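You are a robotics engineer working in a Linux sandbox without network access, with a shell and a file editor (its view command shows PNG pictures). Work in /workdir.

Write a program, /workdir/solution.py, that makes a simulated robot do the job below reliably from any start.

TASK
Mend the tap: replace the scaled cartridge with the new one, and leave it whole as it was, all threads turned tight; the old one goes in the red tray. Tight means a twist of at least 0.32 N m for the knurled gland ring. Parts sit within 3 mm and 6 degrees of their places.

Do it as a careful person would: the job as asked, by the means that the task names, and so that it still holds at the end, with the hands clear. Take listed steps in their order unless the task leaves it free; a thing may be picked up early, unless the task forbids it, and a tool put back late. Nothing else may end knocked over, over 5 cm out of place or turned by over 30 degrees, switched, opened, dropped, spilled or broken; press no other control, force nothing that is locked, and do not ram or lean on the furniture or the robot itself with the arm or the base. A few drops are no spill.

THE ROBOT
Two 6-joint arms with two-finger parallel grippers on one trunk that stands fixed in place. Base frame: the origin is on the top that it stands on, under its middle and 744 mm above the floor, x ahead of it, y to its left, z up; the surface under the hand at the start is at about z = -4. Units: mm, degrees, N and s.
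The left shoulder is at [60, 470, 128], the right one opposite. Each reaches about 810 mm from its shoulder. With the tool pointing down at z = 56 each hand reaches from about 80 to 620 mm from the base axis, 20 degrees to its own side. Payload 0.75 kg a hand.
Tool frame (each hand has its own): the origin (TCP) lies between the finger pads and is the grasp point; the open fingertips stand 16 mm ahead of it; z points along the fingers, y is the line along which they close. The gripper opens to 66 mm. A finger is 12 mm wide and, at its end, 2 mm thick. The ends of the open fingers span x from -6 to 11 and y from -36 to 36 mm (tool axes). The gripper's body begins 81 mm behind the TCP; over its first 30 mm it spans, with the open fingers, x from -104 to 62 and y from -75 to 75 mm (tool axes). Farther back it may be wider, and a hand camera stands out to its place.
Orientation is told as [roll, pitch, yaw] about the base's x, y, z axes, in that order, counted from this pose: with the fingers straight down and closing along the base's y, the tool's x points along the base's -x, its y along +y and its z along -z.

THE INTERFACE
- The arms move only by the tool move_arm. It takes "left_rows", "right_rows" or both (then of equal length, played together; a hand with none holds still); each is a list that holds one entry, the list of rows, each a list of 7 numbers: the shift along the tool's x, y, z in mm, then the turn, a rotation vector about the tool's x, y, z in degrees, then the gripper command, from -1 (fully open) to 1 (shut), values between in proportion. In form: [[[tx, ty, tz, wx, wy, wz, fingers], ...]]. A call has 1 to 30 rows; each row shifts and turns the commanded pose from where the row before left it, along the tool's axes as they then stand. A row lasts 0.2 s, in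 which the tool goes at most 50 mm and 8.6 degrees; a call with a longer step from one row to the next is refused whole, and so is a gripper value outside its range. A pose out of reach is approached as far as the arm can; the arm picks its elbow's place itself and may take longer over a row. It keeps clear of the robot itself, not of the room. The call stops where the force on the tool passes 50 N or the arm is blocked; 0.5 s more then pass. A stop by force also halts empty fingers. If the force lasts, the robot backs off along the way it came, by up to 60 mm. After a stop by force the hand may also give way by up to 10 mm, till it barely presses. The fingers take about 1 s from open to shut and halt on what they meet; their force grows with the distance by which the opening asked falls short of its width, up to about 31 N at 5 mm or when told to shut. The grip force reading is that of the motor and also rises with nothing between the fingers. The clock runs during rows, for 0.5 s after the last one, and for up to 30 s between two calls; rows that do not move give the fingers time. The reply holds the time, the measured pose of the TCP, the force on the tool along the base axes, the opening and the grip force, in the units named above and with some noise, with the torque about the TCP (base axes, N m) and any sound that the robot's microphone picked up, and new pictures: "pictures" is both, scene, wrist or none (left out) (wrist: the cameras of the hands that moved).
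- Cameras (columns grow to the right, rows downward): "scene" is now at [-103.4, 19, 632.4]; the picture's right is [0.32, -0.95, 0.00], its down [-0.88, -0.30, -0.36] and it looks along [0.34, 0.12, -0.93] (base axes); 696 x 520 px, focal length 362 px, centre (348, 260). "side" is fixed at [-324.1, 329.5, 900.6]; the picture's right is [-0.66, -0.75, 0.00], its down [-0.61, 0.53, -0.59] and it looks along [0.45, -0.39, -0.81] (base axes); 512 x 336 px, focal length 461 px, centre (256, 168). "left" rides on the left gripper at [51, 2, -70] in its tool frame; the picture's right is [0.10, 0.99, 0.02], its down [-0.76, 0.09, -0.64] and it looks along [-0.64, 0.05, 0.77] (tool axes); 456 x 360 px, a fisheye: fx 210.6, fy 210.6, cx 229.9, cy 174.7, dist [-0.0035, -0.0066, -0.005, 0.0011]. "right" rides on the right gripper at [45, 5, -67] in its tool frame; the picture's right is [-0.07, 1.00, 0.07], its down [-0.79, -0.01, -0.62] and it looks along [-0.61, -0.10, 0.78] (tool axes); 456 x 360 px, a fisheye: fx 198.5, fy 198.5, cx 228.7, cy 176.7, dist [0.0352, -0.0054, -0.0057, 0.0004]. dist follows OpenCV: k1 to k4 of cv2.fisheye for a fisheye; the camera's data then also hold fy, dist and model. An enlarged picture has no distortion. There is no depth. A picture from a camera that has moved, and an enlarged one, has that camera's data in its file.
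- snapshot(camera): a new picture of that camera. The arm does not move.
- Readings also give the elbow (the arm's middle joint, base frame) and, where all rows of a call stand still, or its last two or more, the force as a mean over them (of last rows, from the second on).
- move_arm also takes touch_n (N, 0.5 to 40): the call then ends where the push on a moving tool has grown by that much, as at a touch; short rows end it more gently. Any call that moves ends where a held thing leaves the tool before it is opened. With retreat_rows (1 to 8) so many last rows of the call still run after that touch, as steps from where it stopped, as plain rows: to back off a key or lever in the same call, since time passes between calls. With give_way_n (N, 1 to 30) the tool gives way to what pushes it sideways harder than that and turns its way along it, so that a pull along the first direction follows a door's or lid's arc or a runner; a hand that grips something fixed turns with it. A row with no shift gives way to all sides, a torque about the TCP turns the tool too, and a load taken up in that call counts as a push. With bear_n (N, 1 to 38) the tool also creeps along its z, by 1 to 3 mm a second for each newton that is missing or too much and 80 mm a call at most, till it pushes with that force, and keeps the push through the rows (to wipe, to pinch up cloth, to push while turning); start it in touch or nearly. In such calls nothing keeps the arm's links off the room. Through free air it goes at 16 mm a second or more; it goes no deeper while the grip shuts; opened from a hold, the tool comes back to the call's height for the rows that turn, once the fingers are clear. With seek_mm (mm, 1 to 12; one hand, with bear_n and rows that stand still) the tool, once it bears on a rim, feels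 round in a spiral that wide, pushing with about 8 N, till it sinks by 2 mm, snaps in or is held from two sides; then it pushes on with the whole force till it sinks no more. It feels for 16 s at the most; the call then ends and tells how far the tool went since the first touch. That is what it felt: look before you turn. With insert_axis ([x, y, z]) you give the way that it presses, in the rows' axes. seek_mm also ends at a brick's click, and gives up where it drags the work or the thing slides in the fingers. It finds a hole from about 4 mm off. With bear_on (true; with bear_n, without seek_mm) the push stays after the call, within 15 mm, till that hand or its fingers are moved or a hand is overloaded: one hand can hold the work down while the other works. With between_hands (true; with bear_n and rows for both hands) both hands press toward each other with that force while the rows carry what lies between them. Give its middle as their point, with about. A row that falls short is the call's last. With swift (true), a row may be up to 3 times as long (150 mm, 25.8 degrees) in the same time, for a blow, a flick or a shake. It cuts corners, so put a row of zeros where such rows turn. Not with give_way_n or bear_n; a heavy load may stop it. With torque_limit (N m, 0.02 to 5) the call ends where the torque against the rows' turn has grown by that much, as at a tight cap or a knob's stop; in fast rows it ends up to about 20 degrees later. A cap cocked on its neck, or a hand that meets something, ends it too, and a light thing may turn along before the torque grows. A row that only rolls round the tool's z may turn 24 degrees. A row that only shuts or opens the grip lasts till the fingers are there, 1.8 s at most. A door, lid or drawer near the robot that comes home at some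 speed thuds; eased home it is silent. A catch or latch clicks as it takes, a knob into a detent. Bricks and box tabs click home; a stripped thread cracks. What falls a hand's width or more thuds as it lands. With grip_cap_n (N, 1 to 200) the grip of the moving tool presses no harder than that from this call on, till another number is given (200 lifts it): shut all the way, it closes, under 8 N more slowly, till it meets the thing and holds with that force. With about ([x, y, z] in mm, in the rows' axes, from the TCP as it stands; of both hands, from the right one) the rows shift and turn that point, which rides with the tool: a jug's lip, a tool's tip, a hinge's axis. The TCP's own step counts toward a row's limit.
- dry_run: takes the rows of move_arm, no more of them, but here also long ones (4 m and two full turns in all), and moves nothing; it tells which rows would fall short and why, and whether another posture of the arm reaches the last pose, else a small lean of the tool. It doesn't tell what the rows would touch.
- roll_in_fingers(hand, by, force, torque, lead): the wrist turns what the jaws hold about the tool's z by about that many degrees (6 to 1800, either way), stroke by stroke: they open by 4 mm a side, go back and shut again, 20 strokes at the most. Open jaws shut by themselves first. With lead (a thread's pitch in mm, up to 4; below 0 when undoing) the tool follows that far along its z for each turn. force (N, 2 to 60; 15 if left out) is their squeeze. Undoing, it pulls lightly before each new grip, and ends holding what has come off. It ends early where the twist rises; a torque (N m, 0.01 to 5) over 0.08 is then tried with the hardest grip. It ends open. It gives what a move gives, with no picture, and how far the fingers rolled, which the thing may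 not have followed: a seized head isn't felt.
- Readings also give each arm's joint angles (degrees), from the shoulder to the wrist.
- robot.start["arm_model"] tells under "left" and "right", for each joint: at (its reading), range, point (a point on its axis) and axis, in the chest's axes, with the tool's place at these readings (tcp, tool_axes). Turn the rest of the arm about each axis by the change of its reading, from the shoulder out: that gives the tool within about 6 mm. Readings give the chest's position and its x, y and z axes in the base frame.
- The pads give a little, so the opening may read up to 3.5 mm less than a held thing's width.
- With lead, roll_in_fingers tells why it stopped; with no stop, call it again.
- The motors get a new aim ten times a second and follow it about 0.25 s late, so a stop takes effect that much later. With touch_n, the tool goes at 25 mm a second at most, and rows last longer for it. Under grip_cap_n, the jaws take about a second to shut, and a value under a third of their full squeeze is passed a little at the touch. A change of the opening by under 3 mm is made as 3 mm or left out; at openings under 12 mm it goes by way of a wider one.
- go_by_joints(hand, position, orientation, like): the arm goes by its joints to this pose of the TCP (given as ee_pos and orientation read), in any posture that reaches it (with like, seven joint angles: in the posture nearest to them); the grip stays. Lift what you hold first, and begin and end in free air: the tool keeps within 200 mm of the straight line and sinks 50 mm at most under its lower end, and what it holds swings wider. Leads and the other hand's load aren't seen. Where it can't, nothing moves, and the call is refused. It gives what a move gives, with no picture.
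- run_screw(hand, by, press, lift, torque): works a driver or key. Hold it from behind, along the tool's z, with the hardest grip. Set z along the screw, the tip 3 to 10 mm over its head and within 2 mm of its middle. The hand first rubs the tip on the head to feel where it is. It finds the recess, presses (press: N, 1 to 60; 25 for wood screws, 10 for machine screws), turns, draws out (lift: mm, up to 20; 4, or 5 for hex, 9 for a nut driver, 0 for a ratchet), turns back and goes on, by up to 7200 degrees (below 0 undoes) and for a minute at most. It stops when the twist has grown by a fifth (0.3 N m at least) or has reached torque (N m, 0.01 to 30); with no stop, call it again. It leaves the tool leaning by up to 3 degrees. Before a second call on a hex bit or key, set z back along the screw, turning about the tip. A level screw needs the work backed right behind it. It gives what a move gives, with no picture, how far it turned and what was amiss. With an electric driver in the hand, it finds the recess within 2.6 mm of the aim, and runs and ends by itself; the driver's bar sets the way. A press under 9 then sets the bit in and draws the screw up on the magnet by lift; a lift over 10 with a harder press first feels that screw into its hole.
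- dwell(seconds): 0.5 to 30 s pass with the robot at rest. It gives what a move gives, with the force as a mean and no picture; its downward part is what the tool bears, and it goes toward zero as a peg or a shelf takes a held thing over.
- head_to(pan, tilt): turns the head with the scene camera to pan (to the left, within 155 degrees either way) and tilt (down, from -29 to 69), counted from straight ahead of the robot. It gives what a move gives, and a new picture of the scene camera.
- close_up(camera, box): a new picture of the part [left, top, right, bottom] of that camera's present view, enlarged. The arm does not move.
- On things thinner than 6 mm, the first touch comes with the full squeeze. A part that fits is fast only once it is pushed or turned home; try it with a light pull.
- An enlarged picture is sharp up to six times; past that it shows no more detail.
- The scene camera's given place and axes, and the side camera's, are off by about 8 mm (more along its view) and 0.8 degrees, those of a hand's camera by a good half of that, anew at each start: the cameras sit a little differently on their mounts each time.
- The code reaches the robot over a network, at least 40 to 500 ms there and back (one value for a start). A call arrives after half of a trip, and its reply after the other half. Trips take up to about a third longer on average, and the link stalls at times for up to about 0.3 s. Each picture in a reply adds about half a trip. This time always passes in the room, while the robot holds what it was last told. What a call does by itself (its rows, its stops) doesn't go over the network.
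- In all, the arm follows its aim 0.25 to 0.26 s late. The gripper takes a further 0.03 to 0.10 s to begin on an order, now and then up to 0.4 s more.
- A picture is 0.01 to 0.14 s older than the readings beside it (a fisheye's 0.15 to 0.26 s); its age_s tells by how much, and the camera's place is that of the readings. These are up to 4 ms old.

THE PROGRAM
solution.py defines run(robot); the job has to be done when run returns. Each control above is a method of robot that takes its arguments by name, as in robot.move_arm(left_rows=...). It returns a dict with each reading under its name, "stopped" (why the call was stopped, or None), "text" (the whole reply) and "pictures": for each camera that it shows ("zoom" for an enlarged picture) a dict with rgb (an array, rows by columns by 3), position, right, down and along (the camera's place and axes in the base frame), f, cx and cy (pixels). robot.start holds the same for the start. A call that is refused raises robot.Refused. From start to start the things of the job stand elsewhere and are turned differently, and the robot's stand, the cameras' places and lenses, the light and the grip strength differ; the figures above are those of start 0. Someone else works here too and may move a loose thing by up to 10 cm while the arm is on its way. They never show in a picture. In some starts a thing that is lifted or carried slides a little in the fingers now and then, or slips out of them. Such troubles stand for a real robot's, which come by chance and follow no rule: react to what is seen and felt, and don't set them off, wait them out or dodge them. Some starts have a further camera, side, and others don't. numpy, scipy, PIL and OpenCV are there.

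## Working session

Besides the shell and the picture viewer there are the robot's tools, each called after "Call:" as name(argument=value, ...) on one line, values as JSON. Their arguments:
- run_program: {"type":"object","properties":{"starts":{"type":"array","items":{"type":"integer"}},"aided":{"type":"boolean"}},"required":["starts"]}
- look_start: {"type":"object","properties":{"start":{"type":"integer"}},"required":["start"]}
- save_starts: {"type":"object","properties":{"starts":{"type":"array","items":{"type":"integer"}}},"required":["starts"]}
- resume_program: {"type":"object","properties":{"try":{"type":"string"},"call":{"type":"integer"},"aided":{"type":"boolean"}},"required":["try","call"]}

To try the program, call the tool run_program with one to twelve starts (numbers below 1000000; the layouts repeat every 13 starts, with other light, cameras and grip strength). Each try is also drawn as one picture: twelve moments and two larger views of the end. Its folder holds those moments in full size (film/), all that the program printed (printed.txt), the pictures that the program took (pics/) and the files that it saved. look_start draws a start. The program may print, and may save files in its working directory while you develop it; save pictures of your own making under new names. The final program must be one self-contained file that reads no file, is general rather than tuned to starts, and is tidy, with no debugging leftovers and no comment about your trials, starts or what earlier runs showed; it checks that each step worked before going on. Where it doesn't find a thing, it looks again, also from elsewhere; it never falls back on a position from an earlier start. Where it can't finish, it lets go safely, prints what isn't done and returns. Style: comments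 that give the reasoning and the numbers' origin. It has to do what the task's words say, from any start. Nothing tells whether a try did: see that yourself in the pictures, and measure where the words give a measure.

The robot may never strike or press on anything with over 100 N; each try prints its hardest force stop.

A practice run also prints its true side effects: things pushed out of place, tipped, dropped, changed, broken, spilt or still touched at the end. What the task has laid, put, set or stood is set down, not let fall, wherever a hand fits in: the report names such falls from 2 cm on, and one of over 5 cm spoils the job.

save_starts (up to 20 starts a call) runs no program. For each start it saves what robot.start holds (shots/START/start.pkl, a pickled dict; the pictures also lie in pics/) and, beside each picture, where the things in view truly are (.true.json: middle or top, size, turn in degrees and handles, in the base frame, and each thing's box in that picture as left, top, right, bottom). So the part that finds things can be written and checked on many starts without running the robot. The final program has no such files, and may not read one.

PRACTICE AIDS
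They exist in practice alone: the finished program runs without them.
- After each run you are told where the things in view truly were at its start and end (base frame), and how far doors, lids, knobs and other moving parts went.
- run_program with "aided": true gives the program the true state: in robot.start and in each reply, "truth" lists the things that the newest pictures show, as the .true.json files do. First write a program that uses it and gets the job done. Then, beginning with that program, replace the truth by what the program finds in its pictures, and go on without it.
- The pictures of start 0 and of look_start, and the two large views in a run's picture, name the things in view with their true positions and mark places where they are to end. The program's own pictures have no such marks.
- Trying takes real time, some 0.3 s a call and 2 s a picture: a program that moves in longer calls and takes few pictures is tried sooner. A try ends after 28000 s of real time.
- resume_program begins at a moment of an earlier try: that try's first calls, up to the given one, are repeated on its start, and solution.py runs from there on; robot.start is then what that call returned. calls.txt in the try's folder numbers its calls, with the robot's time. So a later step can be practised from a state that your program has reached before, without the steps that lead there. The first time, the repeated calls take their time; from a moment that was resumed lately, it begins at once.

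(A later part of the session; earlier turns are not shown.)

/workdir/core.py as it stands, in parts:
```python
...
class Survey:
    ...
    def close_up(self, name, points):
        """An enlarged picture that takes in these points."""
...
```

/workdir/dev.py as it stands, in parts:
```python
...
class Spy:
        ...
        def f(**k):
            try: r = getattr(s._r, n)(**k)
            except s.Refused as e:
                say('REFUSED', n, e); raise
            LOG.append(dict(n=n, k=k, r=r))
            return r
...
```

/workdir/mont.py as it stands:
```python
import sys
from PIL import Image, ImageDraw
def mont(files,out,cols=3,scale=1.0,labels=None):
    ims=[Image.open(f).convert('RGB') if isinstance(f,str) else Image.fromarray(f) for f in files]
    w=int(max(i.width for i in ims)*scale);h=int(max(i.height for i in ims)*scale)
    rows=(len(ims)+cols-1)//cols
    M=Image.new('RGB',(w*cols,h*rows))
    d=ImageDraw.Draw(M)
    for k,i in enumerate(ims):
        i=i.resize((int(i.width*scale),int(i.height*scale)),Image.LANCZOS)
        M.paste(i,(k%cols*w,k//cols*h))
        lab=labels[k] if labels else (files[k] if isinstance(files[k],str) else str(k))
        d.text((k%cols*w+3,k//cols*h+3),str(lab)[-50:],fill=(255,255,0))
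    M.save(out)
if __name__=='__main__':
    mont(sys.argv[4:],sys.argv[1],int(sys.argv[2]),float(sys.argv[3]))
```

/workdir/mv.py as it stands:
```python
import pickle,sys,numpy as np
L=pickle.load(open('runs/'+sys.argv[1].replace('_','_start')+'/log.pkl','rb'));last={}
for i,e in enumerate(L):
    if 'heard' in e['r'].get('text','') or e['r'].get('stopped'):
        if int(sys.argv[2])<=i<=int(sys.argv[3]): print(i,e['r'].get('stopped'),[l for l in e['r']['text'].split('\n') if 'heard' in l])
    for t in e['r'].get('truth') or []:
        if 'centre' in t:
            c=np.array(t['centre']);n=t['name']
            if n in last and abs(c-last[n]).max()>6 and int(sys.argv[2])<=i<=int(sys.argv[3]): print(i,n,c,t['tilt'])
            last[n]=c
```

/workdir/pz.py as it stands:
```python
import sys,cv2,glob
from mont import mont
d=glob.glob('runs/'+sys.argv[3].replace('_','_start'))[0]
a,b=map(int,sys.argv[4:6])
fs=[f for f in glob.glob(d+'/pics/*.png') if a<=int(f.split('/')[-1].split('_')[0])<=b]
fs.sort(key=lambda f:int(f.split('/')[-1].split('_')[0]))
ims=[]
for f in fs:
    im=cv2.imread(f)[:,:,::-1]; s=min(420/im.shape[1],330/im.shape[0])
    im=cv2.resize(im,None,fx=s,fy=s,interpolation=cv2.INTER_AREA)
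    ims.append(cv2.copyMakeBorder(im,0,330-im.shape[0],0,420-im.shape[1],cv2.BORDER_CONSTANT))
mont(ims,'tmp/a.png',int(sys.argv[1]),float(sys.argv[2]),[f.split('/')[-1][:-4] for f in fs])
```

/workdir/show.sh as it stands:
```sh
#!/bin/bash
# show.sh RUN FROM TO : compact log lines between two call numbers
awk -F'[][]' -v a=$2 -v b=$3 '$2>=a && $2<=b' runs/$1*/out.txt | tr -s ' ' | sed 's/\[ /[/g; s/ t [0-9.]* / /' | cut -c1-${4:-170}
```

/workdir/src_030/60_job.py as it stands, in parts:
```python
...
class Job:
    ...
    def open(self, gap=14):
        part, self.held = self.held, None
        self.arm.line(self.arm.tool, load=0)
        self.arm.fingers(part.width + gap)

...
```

View /workdir/tmp/b.png

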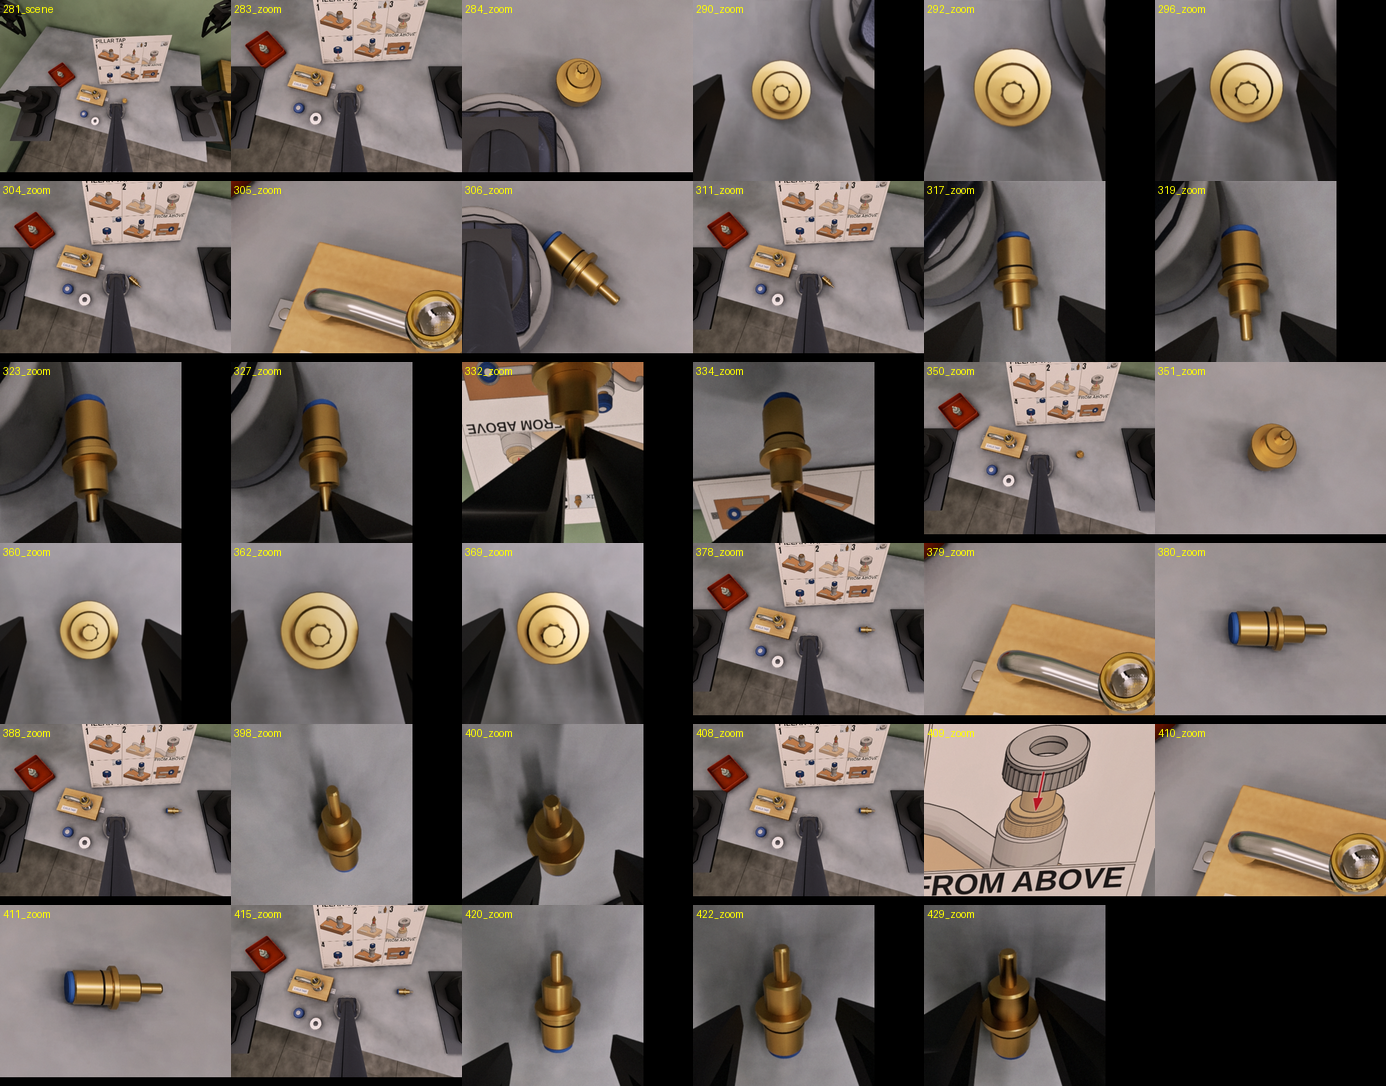

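View /workdir/tmp/a.png

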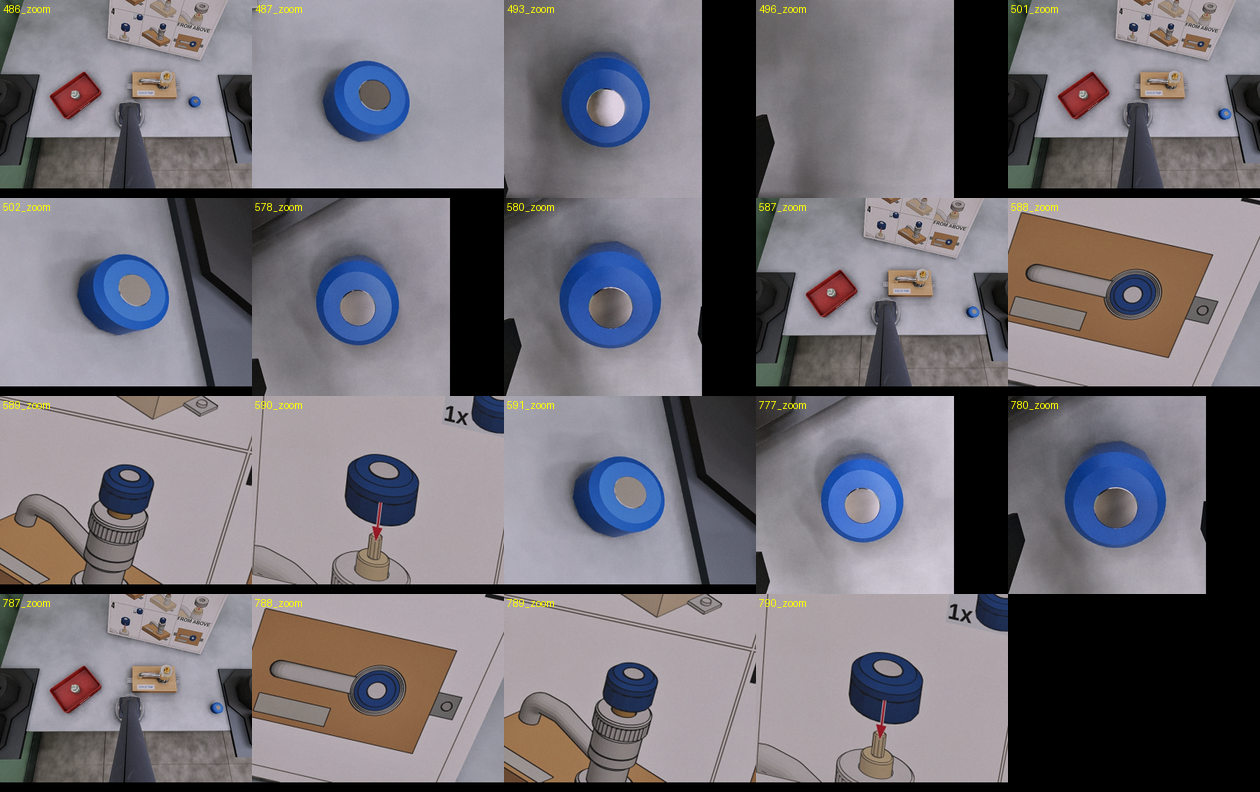

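```bash
cd /workdir && cat > callof.py <<'EOF'
import sys,glob
d=glob.glob('runs/'+sys.argv[1].replace('_','_start'))[0]
z=sorted(int(f.split('/')[-1].split('_')[0]) for f in glob.glob(d+'/pics/*_zoom.png'))
c=[int(l.split()[0]) for l in open(d+'/calls.txt') if 'close_up' in l]
print(len(z),len(c),{int(a):c[z.index(int(a))] for a in sys.argv[2:]})
EOF
python3 callof.py 095_918251 290 292 296 369 429; python3 callof.py 095_436444 578 580 780 983; sed -n 250,268p runs/095_start918251/calls.txt
cat > solution.py <<'EOF'
def run(robot):
    print(robot.start['text'])
    robot.close_up(camera='right', box=[130,100,330,300])
    for g in (1,1):
        r=robot.move_arm(right_rows=[[[0,0,0,0,0,0,g]]*2])
        print([l for l in r['text'].split('\n') if not l.startswith(('left','chest','head'))])
        robot.close_up(camera='right', box=[130,100,330,300])
        robot.close_up(camera='scene', box=[310,240,430,340])
EOF
```

```text
101 101 {290: 251, 292: 253, 296: 256, 369: 324, 429: 382}
111 111 {578: 527, 580: 529, 780: 726, 983: 927}
250 447.8 s move_arm
251 448.2 s close_up
252 449.7 s move_arm
253 450.2 s close_up
254 452.1 s move_arm
255 453.8 s move_arm
256 454.1 s close_up
257 456.2 s move_arm
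258 457.5 s move_arm
259 459.2 s move_arm
260 462.8 s move_arm
261 463.2 s dry_run
262 470.1 s move_arm
263 471.2 s go_by_joints
264 471.6 s close_up
265 472.2 s close_up
266 474.6 s close_up
267 477.7 s go_by_joints
268 478.1 s dry_run
```

Call:
resume_program(try="095_start918251", call=255, aided=true)

```text
start 918251: the program ran to its end; ended at 460 s after 7 calls; force stops 0; side effects: the hand isn't clear of cw cartridge; picture: runs/097_start918251/film.png
truly, at the start (base frame, mm): new cartridge middle [63.0, -52.0, 26.0], turned -111.0 degrees; knurled gland ring middle [93.0, 119.0, 92.0], turned -154.0 degrees; blue tap knob middle [93.0, 119.0, 122.0], turned -105.0 degrees; red tray top [248.0, 371.0, -1.0], turned -137.0 degrees; red tray middle [248.0, 371.0, 11.0], turned -137.0 degrees
truly, at the end (base frame, mm): new cartridge middle [63.0, -52.0, 26.0], turned -111.0 degrees; knurled gland ring middle [-54.0, 120.0, 3.0], turned -5.0 degrees; blue tap knob middle [-14.0, 189.0, 7.0], turned -124.0 degrees; scaled cartridge middle [242.0, 372.0, 30.0], turned 71.0 degrees; red tray top [248.0, 371.0, -1.0], turned -137.0 degrees; leaflet middle [283.0, -86.0, 122.0], turned -87.0 degrees
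clock: 453.8
left_ee_pos: [73.7, -41.6, 31.8]
left_orientation: [1.5, 27.0, 17.5]
left_force: [-2.2, 18.5, 1.6]
left_ft_torque: [0.3, 0.04, -0.17]
left_gripper_width: 40.5
left_grasp_force: 0.1
left_joint angles: [78.2, 36.6, 0.0, 77.8, 29.5, 67.4, 83.3]
left_elbow: [105.8, 248.1, 333.0]
right_ee_pos: [274.0, -388.1, 327.3]
right_orientation: [1.2, 0.0, 22.9]
right_force: [2.5, 1.1, -3.5]
right_ft_torque: [0.06, -0.28, -0.03]
right_gripper_width: 65.9
right_grasp_force: 0.1
right_joint angles: [19.9, -21.4, 0.0, 92.4, 1.3, 109.2, -2.6]
right_elbow: [9.1, -487.9, 429.0]
left joints allow a turn about the tool's z of: [250.0, -90.0]
chest position: [0.1, 0.1, 128.0]
chest axes: [[1.0, 0.0, 0.0], [0.0, 1.0, 0.0], [0.0, 0.0, 1.0]]
head pan, tilt: [0.1, 67.9]
['clock: 456.4', 'right_ee_pos: [273.8, -387.4, 327.3]', 'right_orientation: [1.2, 0.0, 22.9]', 'right_force: [4.4, 2.2, 1.0]', 'right_mean force: [3.9, 1.58, 0.77]', 'right_ft_torque: [0.01, 0.24, 0.02]', 'right_gripper_width: 0.0', 'right_grasp_force: 21.6', 'right_joint angles: [20.0, -21.4, 0.0, 92.4, 1.3, 109.2, -2.5]', 'right_elbow: [8.9, -489.0, 429.0]', "right joints allow a turn about the tool's z of: [170.0, -170.0]"]
['clock: 458.9', 'right_ee_pos: [273.8, -387.4, 327.3]', 'right_orientation: [1.2, 0.0, 22.9]', 'right_force: [5.2, 2.0, 1.0]', 'right_mean force: [4.22, 1.81, 1.25]', 'right_ft_torque: [-0.04, 0.26, 0.01]', 'right_gripper_width: 0.0', 'right_grasp_force: 21.5', 'right_joint angles: [20.0, -21.4, 0.0, 92.4, 1.3, 109.2, -2.5]', 'right_elbow: [8.9, -489.0, 429.0]', "right joints allow a turn about the tool's z of: [170.0, -170.0]"]
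```

```bash
cd /workdir && cat > solution.py <<'EOF'
def run(robot):
    def go(rows):
        r=robot.move_arm(left_rows=[rows])
        print([l for l in r['text'].split('\n') if not l.startswith(('right','chest','head','left_j','left_el','left j'))])
        r=robot.close_up(camera='left', box=[130,100,330,300])
        print([(t['centre'],t['tilt']) for t in r['truth'] if 'new' in t['name']])
        robot.close_up(camera='scene', box=[310,240,430,340])
    go([[0,0,0,0,0,0,-0.23]]*2)
    go([[0,0,0,0,0,0,1]]*2)
    go([[0,0,0,0,0,0,-0.3]]*2)
EOF
```

```text
(no output)
```

Call:
resume_program(try="095_start918251", call=255, aided=true)

```text
start 918251: the program ran to its end; ended at 462 s after 9 calls; force stops 0; side effects: none; picture: runs/098_start918251/film.png
truly, at the start (base frame, mm): new cartridge middle [63.0, -52.0, 26.0], turned -111.0 degrees; knurled gland ring middle [93.0, 119.0, 92.0], turned -154.0 degrees; blue tap knob middle [93.0, 119.0, 122.0], turned -105.0 degrees; red tray top [248.0, 371.0, -1.0], turned -137.0 degrees; red tray middle [248.0, 371.0, 11.0], turned -137.0 degrees
truly, at the end (base frame, mm): new cartridge middle [0.0, -82.0, 10.0], turned -49.0 degrees; knurled gland ring middle [-54.0, 120.0, 3.0], turned -5.0 degrees; blue tap knob middle [-14.0, 189.0, 7.0], turned -124.0 degrees; scaled cartridge middle [242.0, 372.0, 30.0], turned 71.0 degrees; red tray top [248.0, 371.0, -1.0], turned -137.0 degrees; leaflet middle [283.0, -86.0, 122.0], turned -87.0 degrees
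['clock: 455.0', 'left_ee_pos: [73.7, -41.6, 31.8]', 'left_orientation: [1.5, 27.0, 17.5]', 'left_force: [-2.5, 18.2, 2.1]', 'left_mean force: [-3.13, 18.33, 2.08]', 'left_ft_torque: [0.32, 0.03, -0.22]', 'left_gripper_width: 40.5', 'left_grasp_force: 0.0']
[([63.0, -52.0, 26.0], 0)]
['clock: 458.0', 'left_ee_pos: [73.9, -42.0, 31.4]', 'left_orientation: [1.2, 27.0, 16.9]', 'left_force: [-4.1, 19.3, 0.7]', 'left_mean force: [-3.23, 18.41, 1.37]', 'left_ft_torque: [-0.1, -0.07, 0.1]', 'left_gripper_width: 0.0', 'left_grasp_force: 21.6']
[([0.0, -82.0, 10.0], 82)]
['clock: 461.1', 'left_ee_pos: [73.9, -42.0, 31.4]', 'left_orientation: [1.2, 27.0, 16.9]', 'left_force: [-3.9, 19.6, 0.2]', 'left_mean force: [-3.4, 19.3, 0.69]', 'left_ft_torque: [-0.1, -0.07, 0.03]', 'left_gripper_width: 43.2', 'left_grasp_force: 0.1']
[([0.0, -82.0, 10.0], 82)]
```

```bash
cd /workdir && python3 pz.py 3 1 098_918251 1 30
```

```text
Traceback (most recent call last):
  File "/workdir/pz.py", line 12, in <module>
    mont(ims,'tmp/a.png',int(sys.argv[1]),float(sys.argv[2]),[f.split('/')[-1][:-4] for f in fs])
    ~~~~^^^^^^^^^^^^^^^^^^^^^^^^^^^^^^^^^^^^^^^^^^^^^^^^^^^^^^^^^^^^^^^^^^^^^^^^^^^^^^^^^^^^^^^^^
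  File "/workdir/mont.py", line 5, in mont
    w=int(max(i.width for i in ims)*scale);h=int(max(i.height for i in ims)*scale)
          ~~~^^^^^^^^^^^^^^^^^^^^^^
ValueError: max() iterable argument is empty
```

View /workdir/tmp/a.png

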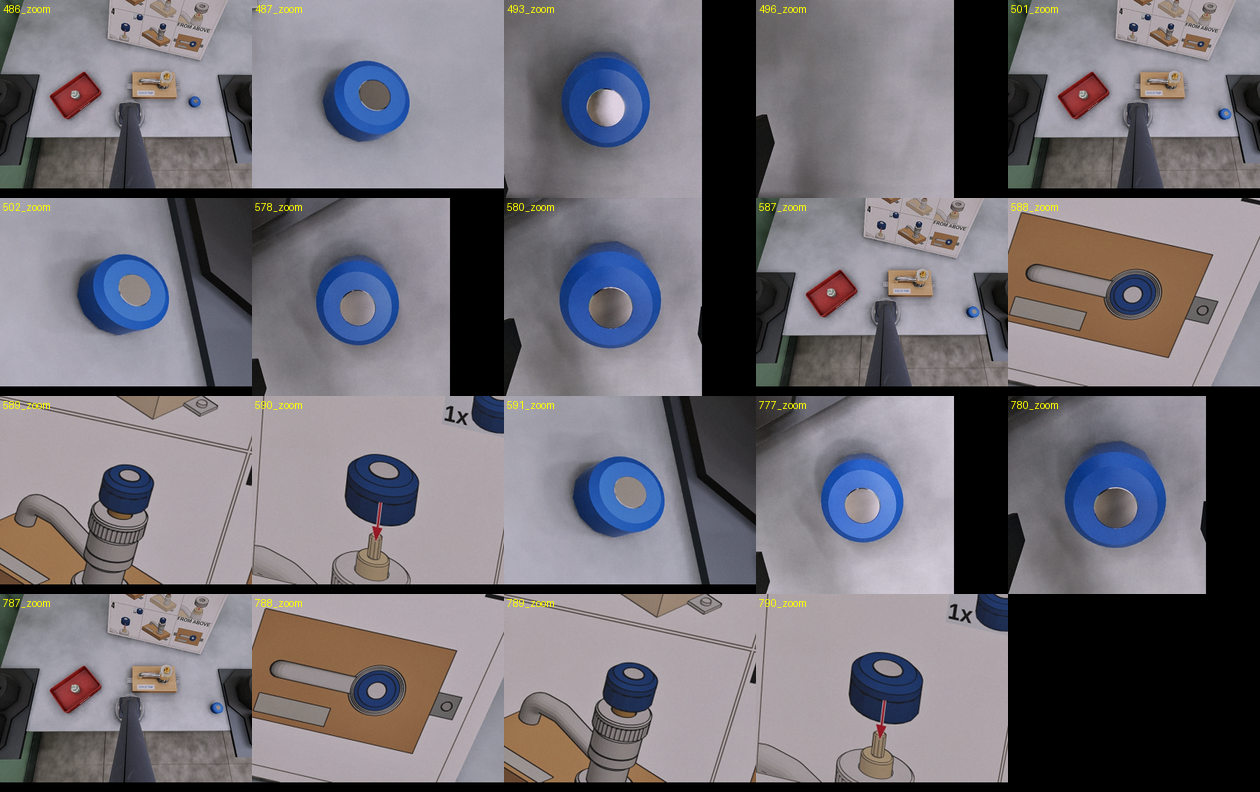

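```bash
cd /workdir && sed -n 1,32p src/30_tapfit.py && cat > fl.py <<'EOF'
import glob,re,numpy as np
rows=[]
for f in sorted(glob.glob('runs/0[6-9]*/out.txt')):
    L=[re.sub(r'\[ +','[',re.sub(' +',' ',l)) for l in open(f)]
    for i,l in enumerate(L[:-3]):
        m=re.search(r'SEE loose (new|scaled|ring|knob) (?:hand )?share ([\d.]+) .*?moved \[([^\]]*)\].*centre \[([^\]]*)\] tilt ([\d.]+)',l)
        if not m or float(m[5])>10: continue
        n=re.search(r'\] ([lr]) t [\d.]+ \[([^\]]*)\] \[([^\]]*)\] F .* w ([\d.]+) ([\d.]+)',L[i+1])
        if not n or float(n[5])<15: continue
        held=[re.search(r'SEE held .*?moved \[([^\]]*)\]',x) for x in L[i+2:i+6]]; held=[float(h[1].split()[2]) for h in held if h]
        rows.append((f[5:-8],m[1],n[1],float(m[3].split()[2]),float(n[3].split()[1]),float(n[2].split()[2])-float(m[4].split()[2]),float(n[4]),held[0] if held else np.nan))
for k in ('new','scaled','ring','knob'):
  for side in 'lr':
    r=np.array([x[3:] for x in rows if x[1]==k and x[2]==side])
    if len(r): print(k,side,len(r),'dz',np.percentile(r[:,0],[0,5,25,50,75,95,100]).round(1))
c=[x for x in rows if x[1] in('new','scaled')]
for lean in (0,10,-10,20,-20,30):
    r=sorted([x for x in c if abs(x[4]-lean)<5],key=lambda x:x[5])
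    print('lean',lean,len(r),'median',np.median([x[5] for x in r]).round(1) if r else '',[(round(x[5],1),x[6]) for x in r[:10]], 'misses',[(x[0],round(x[5],1),x[6]) for x in r if abs(x[6]-18)>3])
EOF
python3 fl.py
```

```text
# ---------------------------------------------------------------- the tap as a gauge
# The tap's frame: origin on the table under the pillar, x along the spout.
# Sizes were measured in close-ups and hold for a knob 40 mm wide; the whole
# tap is some percent larger or smaller, and that scale is found each time.

BLOCK_X, BLOCK_Y, BLOCK_TOP = (-52.3, 118.9), (-52.3, 52.3), 25.5
LABEL_X, LABEL_Y = (33.3, 100.5), (26.5, 45.9)
KNOB_EDGE = (20.0, 136.3)  # radius and height of the seated knob's upper edge
RIM = (17.0, 97.0)  # and of the threaded mouth of the bore
FLANGE = 100.0  # the height of a seated cartridge's flange
PILLAR = np.vstack([circle(27, 25), circle(26, 106), circle(23, 143)])
SPOUT = np.array([[x, y, z] for x in (0, 98) for y in (-11, 11) for z in (46, 88)])

# Hue, its spread and least saturation, after balancing on the table's grey.
WOOD = (38, 24, 0.14)
BLUE = (218, 35, 0.4)
BRASS = (42, 25, 0.4)
VERDIGRIS = (120, 55, 0.06)
RED = (0, 19, 0.5)


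def corners_of(xs, ys):
    return np.array([(xs[0], ys[0]), (xs[1], ys[0]), (xs[1], ys[1]), (xs[0], ys[1])])


def tap_edges(eye, with_knob):
    """Points and directions of the edges across which wood ends or the knob begins."""
    edges = []
    block = corners_of(BLOCK_X, BLOCK_Y)
    for first, last in zip(block, np.roll(block, -1, 0)):
        outward = np.array([last[1] - first[1], first[0] - last[0]])
        height = 0 if (eye[:2] - first) @ outward > 0 else BLOCK_TOP  # is that side in view?
new l 10 dz [-1.6 -1.6 -1.4 -1.3 -1.  -0.3 -0.1]
new r 81 dz [-3.7 -3.6 -2.7 -1.7 -0.8  0.3  0.7]
scaled l 77 dz [-1.6 -1.1 -0.4  0.   0.5  1.3  2.4]
scaled r 1 dz [-1.9 -1.9 -1.9 -1.9 -1.9 -1.9 -1.9]
ring l 17 dz [-5.3 -4.9 -4.5 -2.8 -2.  -1.1  0.1]
ring r 120 dz [-5.2 -3.3 -2.2 -1.3 -0.8  0.1  0.5]
knob l 12 dz [-2.7 -2.6 -2.  -1.5 -1.2 -0.8 -0.3]
knob r 91 dz [-3.2 -2.6 -1.1 -0.6 -0.1  0.7  1.2]
lean 0 131 median 20.4 [(15.7, 29.8), (16.8, 18.3), (16.8, 18.4), (17.2, 18.2), (17.3, 17.4), (17.3, 18.2), (17.6, 18.0), (17.8, 18.4), (17.8, 18.4), (17.8, 17.3)] misses [('086_start3014', 15.7, 29.8)]
lean 10 13 median 19.2 [(17.6, 17.6), (18.0, 17.6), (18.3, 17.6), (18.3, 17.6), (18.6, 17.6), (18.7, 17.6), (19.2, 17.8), (19.2, 17.8), (19.4, 17.4), (19.7, 17.8)] misses []
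lean -10 17 median 18.9 [(15.6, 29.2), (16.8, 29.2), (18.4, 17.9), (18.4, 18.4), (18.5, 18.4), (18.6, 17.7), (18.8, 18.4), (18.8, 17.8), (18.9, 17.8), (19.4, 17.7)] misses [('096_start547680', 15.6, 29.2), ('096_start547680', 16.8, 29.2)]
lean 20 1 median 18.9 [(18.9, 17.6)] misses []
lean -20 0 median  [] misses []
lean 30 7 median 17.6 [(17.0, 17.4), (17.4, 16.8), (17.4, 17.6), (17.6, 17.6), (18.5, 17.6), (18.7, 17.3), (18.9, 17.6)] misses []
```

```bash
cd /workdir && grep -n "^TIP\|^PAD\|TIP, PAD\|^FINGER_EDGES" -A3 src/*.py | head -14; cat > solution.py <<'EOF'
def run(robot):
    print([l for l in robot.start['text'].split('\n') if not l.startswith(('left','chest','head'))])
    robot.snapshot(camera='scene')
    robot.snapshot(camera='right')
EOF
```

```text
src/30_tapfit.py:91:FINGER_EDGES = np.array([[(11.5, 8.8, 0), (8.1, 1.8, 16.5)], [(8.1, 0, 16.5), (-1.8, 0, 16.5)],
src/30_tapfit.py-92-                         [(-1.8, 0, 16.5), (-8.2, 1.8, 0)]])
src/30_tapfit.py:93:TIP, PAD = 16.5, 5.0  # how far the tips are ahead of the TCP, and of where the pads bear
src/30_tapfit.py-94-
src/30_tapfit.py-95-
src/30_tapfit.py-96-def sight_fingers(picture, mount, width):
```

Call:
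resume_program(try="095_start918251", call=383, aided=true)

```text
start 918251: the program ran to its end; ended at 690 s after 2 calls; force stops 0; side effects: cw cartridge is still touched; picture: runs/099_start918251/film.png
truly, at the start (base frame, mm): new cartridge middle [63.0, -52.0, 26.0], turned -111.0 degrees; knurled gland ring middle [93.0, 119.0, 92.0], turned -154.0 degrees; blue tap knob middle [93.0, 119.0, 122.0], turned -105.0 degrees; red tray top [248.0, 371.0, -1.0], turned -137.0 degrees; red tray middle [248.0, 371.0, 11.0], turned -137.0 degrees
truly, at the end (base frame, mm): new cartridge middle [72.0, -239.0, 10.0], turned 176.0 degrees; knurled gland ring middle [-54.0, 120.0, 3.0], turned -5.0 degrees; blue tap knob middle [-14.0, 189.0, 7.0], turned -124.0 degrees; scaled cartridge middle [242.0, 372.0, 30.0], turned 71.0 degrees; red tray top [248.0, 371.0, -1.0], turned -137.0 degrees; leaflet middle [283.0, -86.0, 122.0], turned -87.0 degrees; red tray middle [248.0, 371.0, 11.0], turned -137.0 degrees
['clock: 688.7', 'right_ee_pos: [68.5, -243.5, 19.9]', 'right_orientation: [0.9, -0.5, 88.5]', 'right_force: [0.6, 4.2, 5.3]', 'right_mean force: [0.1, 3.96, 5.03]', 'right_ft_torque: [0.07, 0.01, -0.01]', 'right_gripper_width: 26.2', 'right_grasp_force: 30.7', 'right_joint angles: [87.1, -8.4, 0.0, 143.9, 1.3, 44.2, -2.5]', 'right_elbow: [60.9, -455.1, 434.1]', "right joints allow a turn about the tool's z of: [170.0, -170.0]"]
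```

Call:
resume_program(try="095_start436444", call=530, aided=true)

```text
start 436444: the program ran to its end; ended at 881 s after 2 calls; force stops 0; side effects: the hand isn't clear of cw tap head; picture: runs/100_start436444/film.png
truly, at the start (base frame, mm): new cartridge middle [141.0, -292.0, 24.0], turned -99.0 degrees; knurled gland ring middle [119.0, -126.0, 89.0], turned 15.0 degrees; blue tap knob middle [119.0, -126.0, 119.0], turned -90.0 degrees; scaled cartridge middle [119.0, -126.0, 91.0], turned -90.0 degrees; red tray top [80.0, 201.0, -3.0], turned -50.0 degrees; leaflet middle [379.0, -125.0, 123.0], turned -105.0 degrees
truly, at the end (base frame, mm): new cartridge middle [118.0, -126.0, 91.0], turned -88.0 degrees; knurled gland ring middle [119.0, -126.0, 88.0], turned -4.0 degrees; blue tap knob middle [7.0, -322.0, 5.0], turned -64.0 degrees; scaled cartridge middle [76.0, 200.0, 28.0], turned 80.0 degrees; red tray top [80.0, 201.0, -3.0], turned -50.0 degrees; leaflet middle [379.0, -125.0, 123.0], turned -105.0 degrees; red tray middle [80.0, 201.0, 9.0], turned -50.0 degrees
['clock: 879.6', 'right_ee_pos: [18.1, -316.3, 39.3]', 'right_orientation: [-2.2, -1.2, 72.8]', 'right_force: [0.1, 1.7, 10.3]', 'right_ft_torque: [-0.61, -0.18, 0.03]', 'right_gripper_width: 59.7', 'right_grasp_force: 0.0', 'right_joint angles: [108.4, -25.5, 0.0, 153.8, -3.2, 52.1, 37.5]', 'right_elbow: [84.2, -542.0, 423.8]', "right hand out of reach, approached as far as the arm can: row 3 (row 3: the arm would meet the robot's body; short by 7.0 mm and 0.0 degrees)", "right joints allow a turn about the tool's z of: [0.0, -60.0]"]
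```

```bash
cd /workdir && ./show.sh 096_start651652 643 700 190 | grep -v mouth; python3 mv.py 096_651652 640 700
```

```text
[643] r [109.2 -121.1 128. ] [-0.1 0.2 -127.9] F [-1.4 -2.3 1.2] Tz -0.02 w 44.2 33.1
[644] r [109.2 -121.5 127.7] [-0.1 0.1 -128.1] F [0.5 4.2 4.5] Tz 0.03 w 44.2 32.9
[645] r [109.3 -121.8 126.1] [-0.1 0.1 -128.2] F [0.7 3.9 5.4] Tz 0.03 w 44.2 33.6
[646] r [109.3 -121.2 125.9] [-0.2 0.3 -128.2] F [0.9 2.5 7.4] Tz 0.02 w 44.2 32.9
[647] r [109.9 -122.2 123.1] [0. -0.1 -58.3] F [0.1 -1.1 1.7] Tz 0.05 w 44.2 33.5
[648] r [109.8 -122. 122.8] [0. -0.1 -68.3] F [1.4 0.1 2.1] Tz 0.06 w 44.2 33.3
[649] SEE held ring hand share 0.84 sharp 0.92 moved [-0.2 0.01 0.24] [-0. -0.] centre [110.2 -122.9 113.4] tilt 0.1 ([108.0, -123.0, 111.0], 0)
[650] r [110.5 -122.6 122.6] [0. -0.3 -68.3] F [-0.5 -3.9 -2.1] Tz -0.01 w 44.2 33.1
[651] r [109.9 -122.5 122.6] [-0.1 -0.2 -68.3] F [-0.7 -2.2 -1.8] Tz 0.01 w 60.2 0.0
[652] r [110.8 -122.1 123.4] [0.3 -0. -129.2] F [-1.6 -9. -5. ] Tz 0.02 w 60.2 0.1
[653] r [110.1 -120.6 123.4] [-0. 0.3 -128.1] F [3. 7.4 4.2] Tz 0.04 w 60.2 0.0
[654] r [109.7 -121.8 122. ] [0.1 0.1 -128. ] F [0.6 5.5 0.9] Tz 0.01 w 60.2 0.2
[655] r [109.4 -121.9 122. ] [-0. 0.1 -128.1] F [1.2 6.7 0.2] Tz 0.01 w 17.8 32.6
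[655] TROUBLE the fingers missed the gland ring ['screw_ring', 'regrip_ring', 'close_on']
[655] TRUTH scaled:[139, 186, 27] y91 t0 blue:[37, -242, 4] y-86 t0 knurled:[107, -121, 96] y-101 t0 new:[107, -121, 92] y-127 t1
[656] r [109.4 -121.9 122. ] [-0. 0.1 -128.1] F [-0.9 -9.6 -8.3] Tz 0.05 w 17.8 33.0
[657] r [109.4 -121.9 122. ] [-0. 0.1 -128.1] F [-0.3 -0.7 -1.2] Tz 0.01 w 59.8 0.0
[658] r [110.8 -121.4 178.3] [0.1 -0. -128.4] F [-0.6 -1.1 -9.5] Tz 0.0 w 59.8 0.1
[658] ===== screw_ring
[660] r [213.7 -300.8 335.9] [0.2 -0.8 47.7] F [1.8 2.5 -2.5] Tz 0.01 w 59.8 0.0
[661] r [273.1 -390.9 337.5] [0.2 -0.9 20. ] F [9.4 4.1 9.1] Tz 0.03 w 59.8 0.0
[662] r [274.1 -390.9 337.6] [0.2 -1.2 20. ] F [6.6 3.5 8.5] Tz -0.02 w 59.8 0.0
[664] SEE loose ring scene share 0.06 sharp 0.29 moved [2.7 -2.88 0.02] [-0.04 0.05] centre [219.5 -140.8 2.1] tilt 0.1 ([107.0, -121.0, 96.0], 0)
[665] SEE loose ring scene share 0.24 sharp 0.45 moved [13.57 -8. 0.36] [-0.05 0.03] centre [77.7 -19.6 2.5] tilt 0.1 ([107.0, -121.0, 96.0], 0)
[666] SEE loose ring scene share 0.14 sharp 0.32 moved [14.96 -6.3 -0.05] [-0.03 0.03] centre [79.1 -17.9 2.1] tilt 0.0 ([107.0, -121.0, 96.0], 0)
[667] SEE loose ring scene share 0.15 sharp 0.56 moved [14.59 6.82 0.36] [0.01 0.01] centre [246.3 -22.2 2.5] tilt 0.0 ([107.0, -121.0, 96.0], 0)
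[668] SEE loose ring scene share 0.26 sharp 0.55 moved [0.76 3.34 -0.6 ] [0.1 -0.26] centre [320.2 -197.7 2.7] tilt 179.7 ([107.0, -121.0, 96.0], 0)
[669] SEE loose ring scene share 0.23 sharp 0.46 moved [2.73 3.94 0.23] [0.24 -0.14] centre [323.6 -197.1 2.3] tilt 0.3 ([107.0, -121.0, 96.0], 0)
[670] SEE loose ring scene share 0.13 sharp 0.39 moved [-14.26 -5.22 -0.04] [-0.04 0.19] centre [285.7 -272.5 2.1] tilt 0.2 ([107.0, -121.0, 96.0], 0)
[671] SEE loose ring scene share 0.04 sharp 0.4 moved [13.31 4.58 0.07] [-0. 0.04] centre [-82.1 102.5 2.2] tilt 0.0 ([107.0, -121.0, 96.0], 0)
[672] SEE loose ring scene share 0.56 sharp 0.61 moved [0.66 20.45 -14.08] [-3.15 1.91] centre [412.2 59.6 16. ] tilt 91.9 ([107.0, -121.0, 96.0], 0)
[673] r [274.1 -390.9 337.6] [0.2 -1.2 20. ] F [7.1 4.1 8.5] Tz -0.01 w 59.8 0.0
[675] l [273. 393.3 336.7] [0. -1.1 -20. ] F [-1.6 0.1 -4.9] Tz -0.01 w 32.8 0.0
[677] l [273. 393.3 336.7] [0. -1.1 -20. ] F [-2. 0.6 -4.5] Tz 0.05 w 65.8 0.1
[679] l [408.7 58.7 178.7] [-15.7 19.4 87.4] F [-11.9 13.6 -3.3] Tz -0.08 w 65.8 0.0
[680] l [409.8 59. 178.8] [-15.8 19.4 87.8] F [-8.3 11.5 -2. ] Tz -0.04 w 65.8 0.0
[681] l [409. 60.9 96.7] [-15.7 19.3 87.6] F [2.4 -3.6 6.2] Tz -0.02 w 65.8 0.0
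[682] SEE loose ring hand share 0.28 sharp 0.33 moved [-0.22 -16.06 9.07] [10.85 -0.06] centre [395.1 49.7 17.1] tilt 89.9 ([107.0, -121.0, 96.0], 0)
[682] TROUBLE the gland ring is not where it was ['screw_ring', 'bring', 'stand_up', 'pick_up']
[682] TRUTH scaled:[139, 186, 27] y91 t0 blue:[37, -242, 4] y-86 t0 knurled:[107, -121, 96] y-101 t0 new:[107, -121, 92] y-127 t1
[683] l [409.8 61.7 167.5] [-14.9 18.3 88.2] F [-0.4 0.8 -9.3] Tz 0.0 w 65.8 0.0
[683] ===== screw_ring
[685] l [273. 394.6 330.8] [0.1 -0.1 -20.2] F [3.6 -2.7 0.7] Tz 0.02 w 65.8 0.1
[686] l [273.2 395.1 330.8] [0.1 -0.1 -20. ] F [2.6 -0.6 0.2] Tz -0.03 w 65.8 0.2
[687] l [272.7 394.2 330.8] [0.1 0. -19.6] F [-0.5 1.1 -6.4] Tz 0.03 w 65.8 0.0
[689] SEE loose ring scene share 0.23 sharp 0.53 moved [1.24 2.49 -0.23] [0.03 0.09] centre [347.2 -203.1 2.3] tilt 179.9 ([107.0, -121.0, 96.0], 0)
[690] SEE loose ring scene share 0.14 sharp 0.46 moved [5.2 3.97 0.28] [-0.13 -0.27] centre [353.6 -201.6 2.4] tilt 0.3 ([107.0, -121.0, 96.0], 0)
[691] SEE loose ring scene share 0.15 sharp 0.46 moved [-14.93 0.26 0.49] [-0.19 -0.18] centre [304.7 -270. 2.6] tilt 0.3 ([107.0, -121.0, 96.0], 0)
[692] SEE loose ring scene share 0.24 sharp 0.45 moved [13.58 -7.14 0.4 ] [-0.12 -0. ] centre [77.7 -19.6 2.5] tilt 0.1 ([107.0, -121.0, 96.0], 0)
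[693] SEE loose ring scene share 0.12 sharp 0.32 moved [5.32 -15.82 0.44] [-0.09 -0.15] centre [69.4 -28.3 2.6] tilt 0.2 ([107.0, -121.0, 96.0], 0)
[694] SEE loose ring scene share 0.07 sharp 0.34 moved [-11.17 11.12 0.53] [-0.12 -0.03] centre [290.8 -387.1 2.6] tilt 0.1 ([107.0, -121.0, 96.0], 0)
[695] SEE loose ring scene share 0.11 sharp 0.48 moved [1.78 4.47 0. ] [-0.08 -0.01] centre [396.9 -410.4 2.1] tilt 0.1 ([107.0, -121.0, 96.0], 0)
[696] SEE loose ring scene share 0.07 sharp 0.39 moved [-12.58 10.31 -0.01] [-0.02 -0.11] centre [-58.9 197.4 2.1] tilt 0.1 ([107.0, -121.0, 96.0], 0)
[697] SEE loose ring scene share 0.04 sharp 0.38 moved [12.66 4.72 0.09] [-0.01 0.04] centre [-83. 102.7 2.2] tilt 0.0 ([107.0, -121.0, 96.0], 0)
[698] SEE loose ring scene share 0.05 sharp 0.64 moved [12.51 7. -0.03] [0.13 -0.02] centre [424.7 66.5 2.1] tilt 0.1 ([107.0, -121.0, 96.0], 0)
[699] l [272.7 394.2 330.9] [0.1 0. -19.6] F [0.6 1.3 -4.9] Tz -0.01 w 65.8 0.0
651 knurled gland ring [ 107. -121.   96.] 0
679 leaflet [ 338. -176.  132.] 0
681 leaflet [ 362. -178.  132.] 0
```

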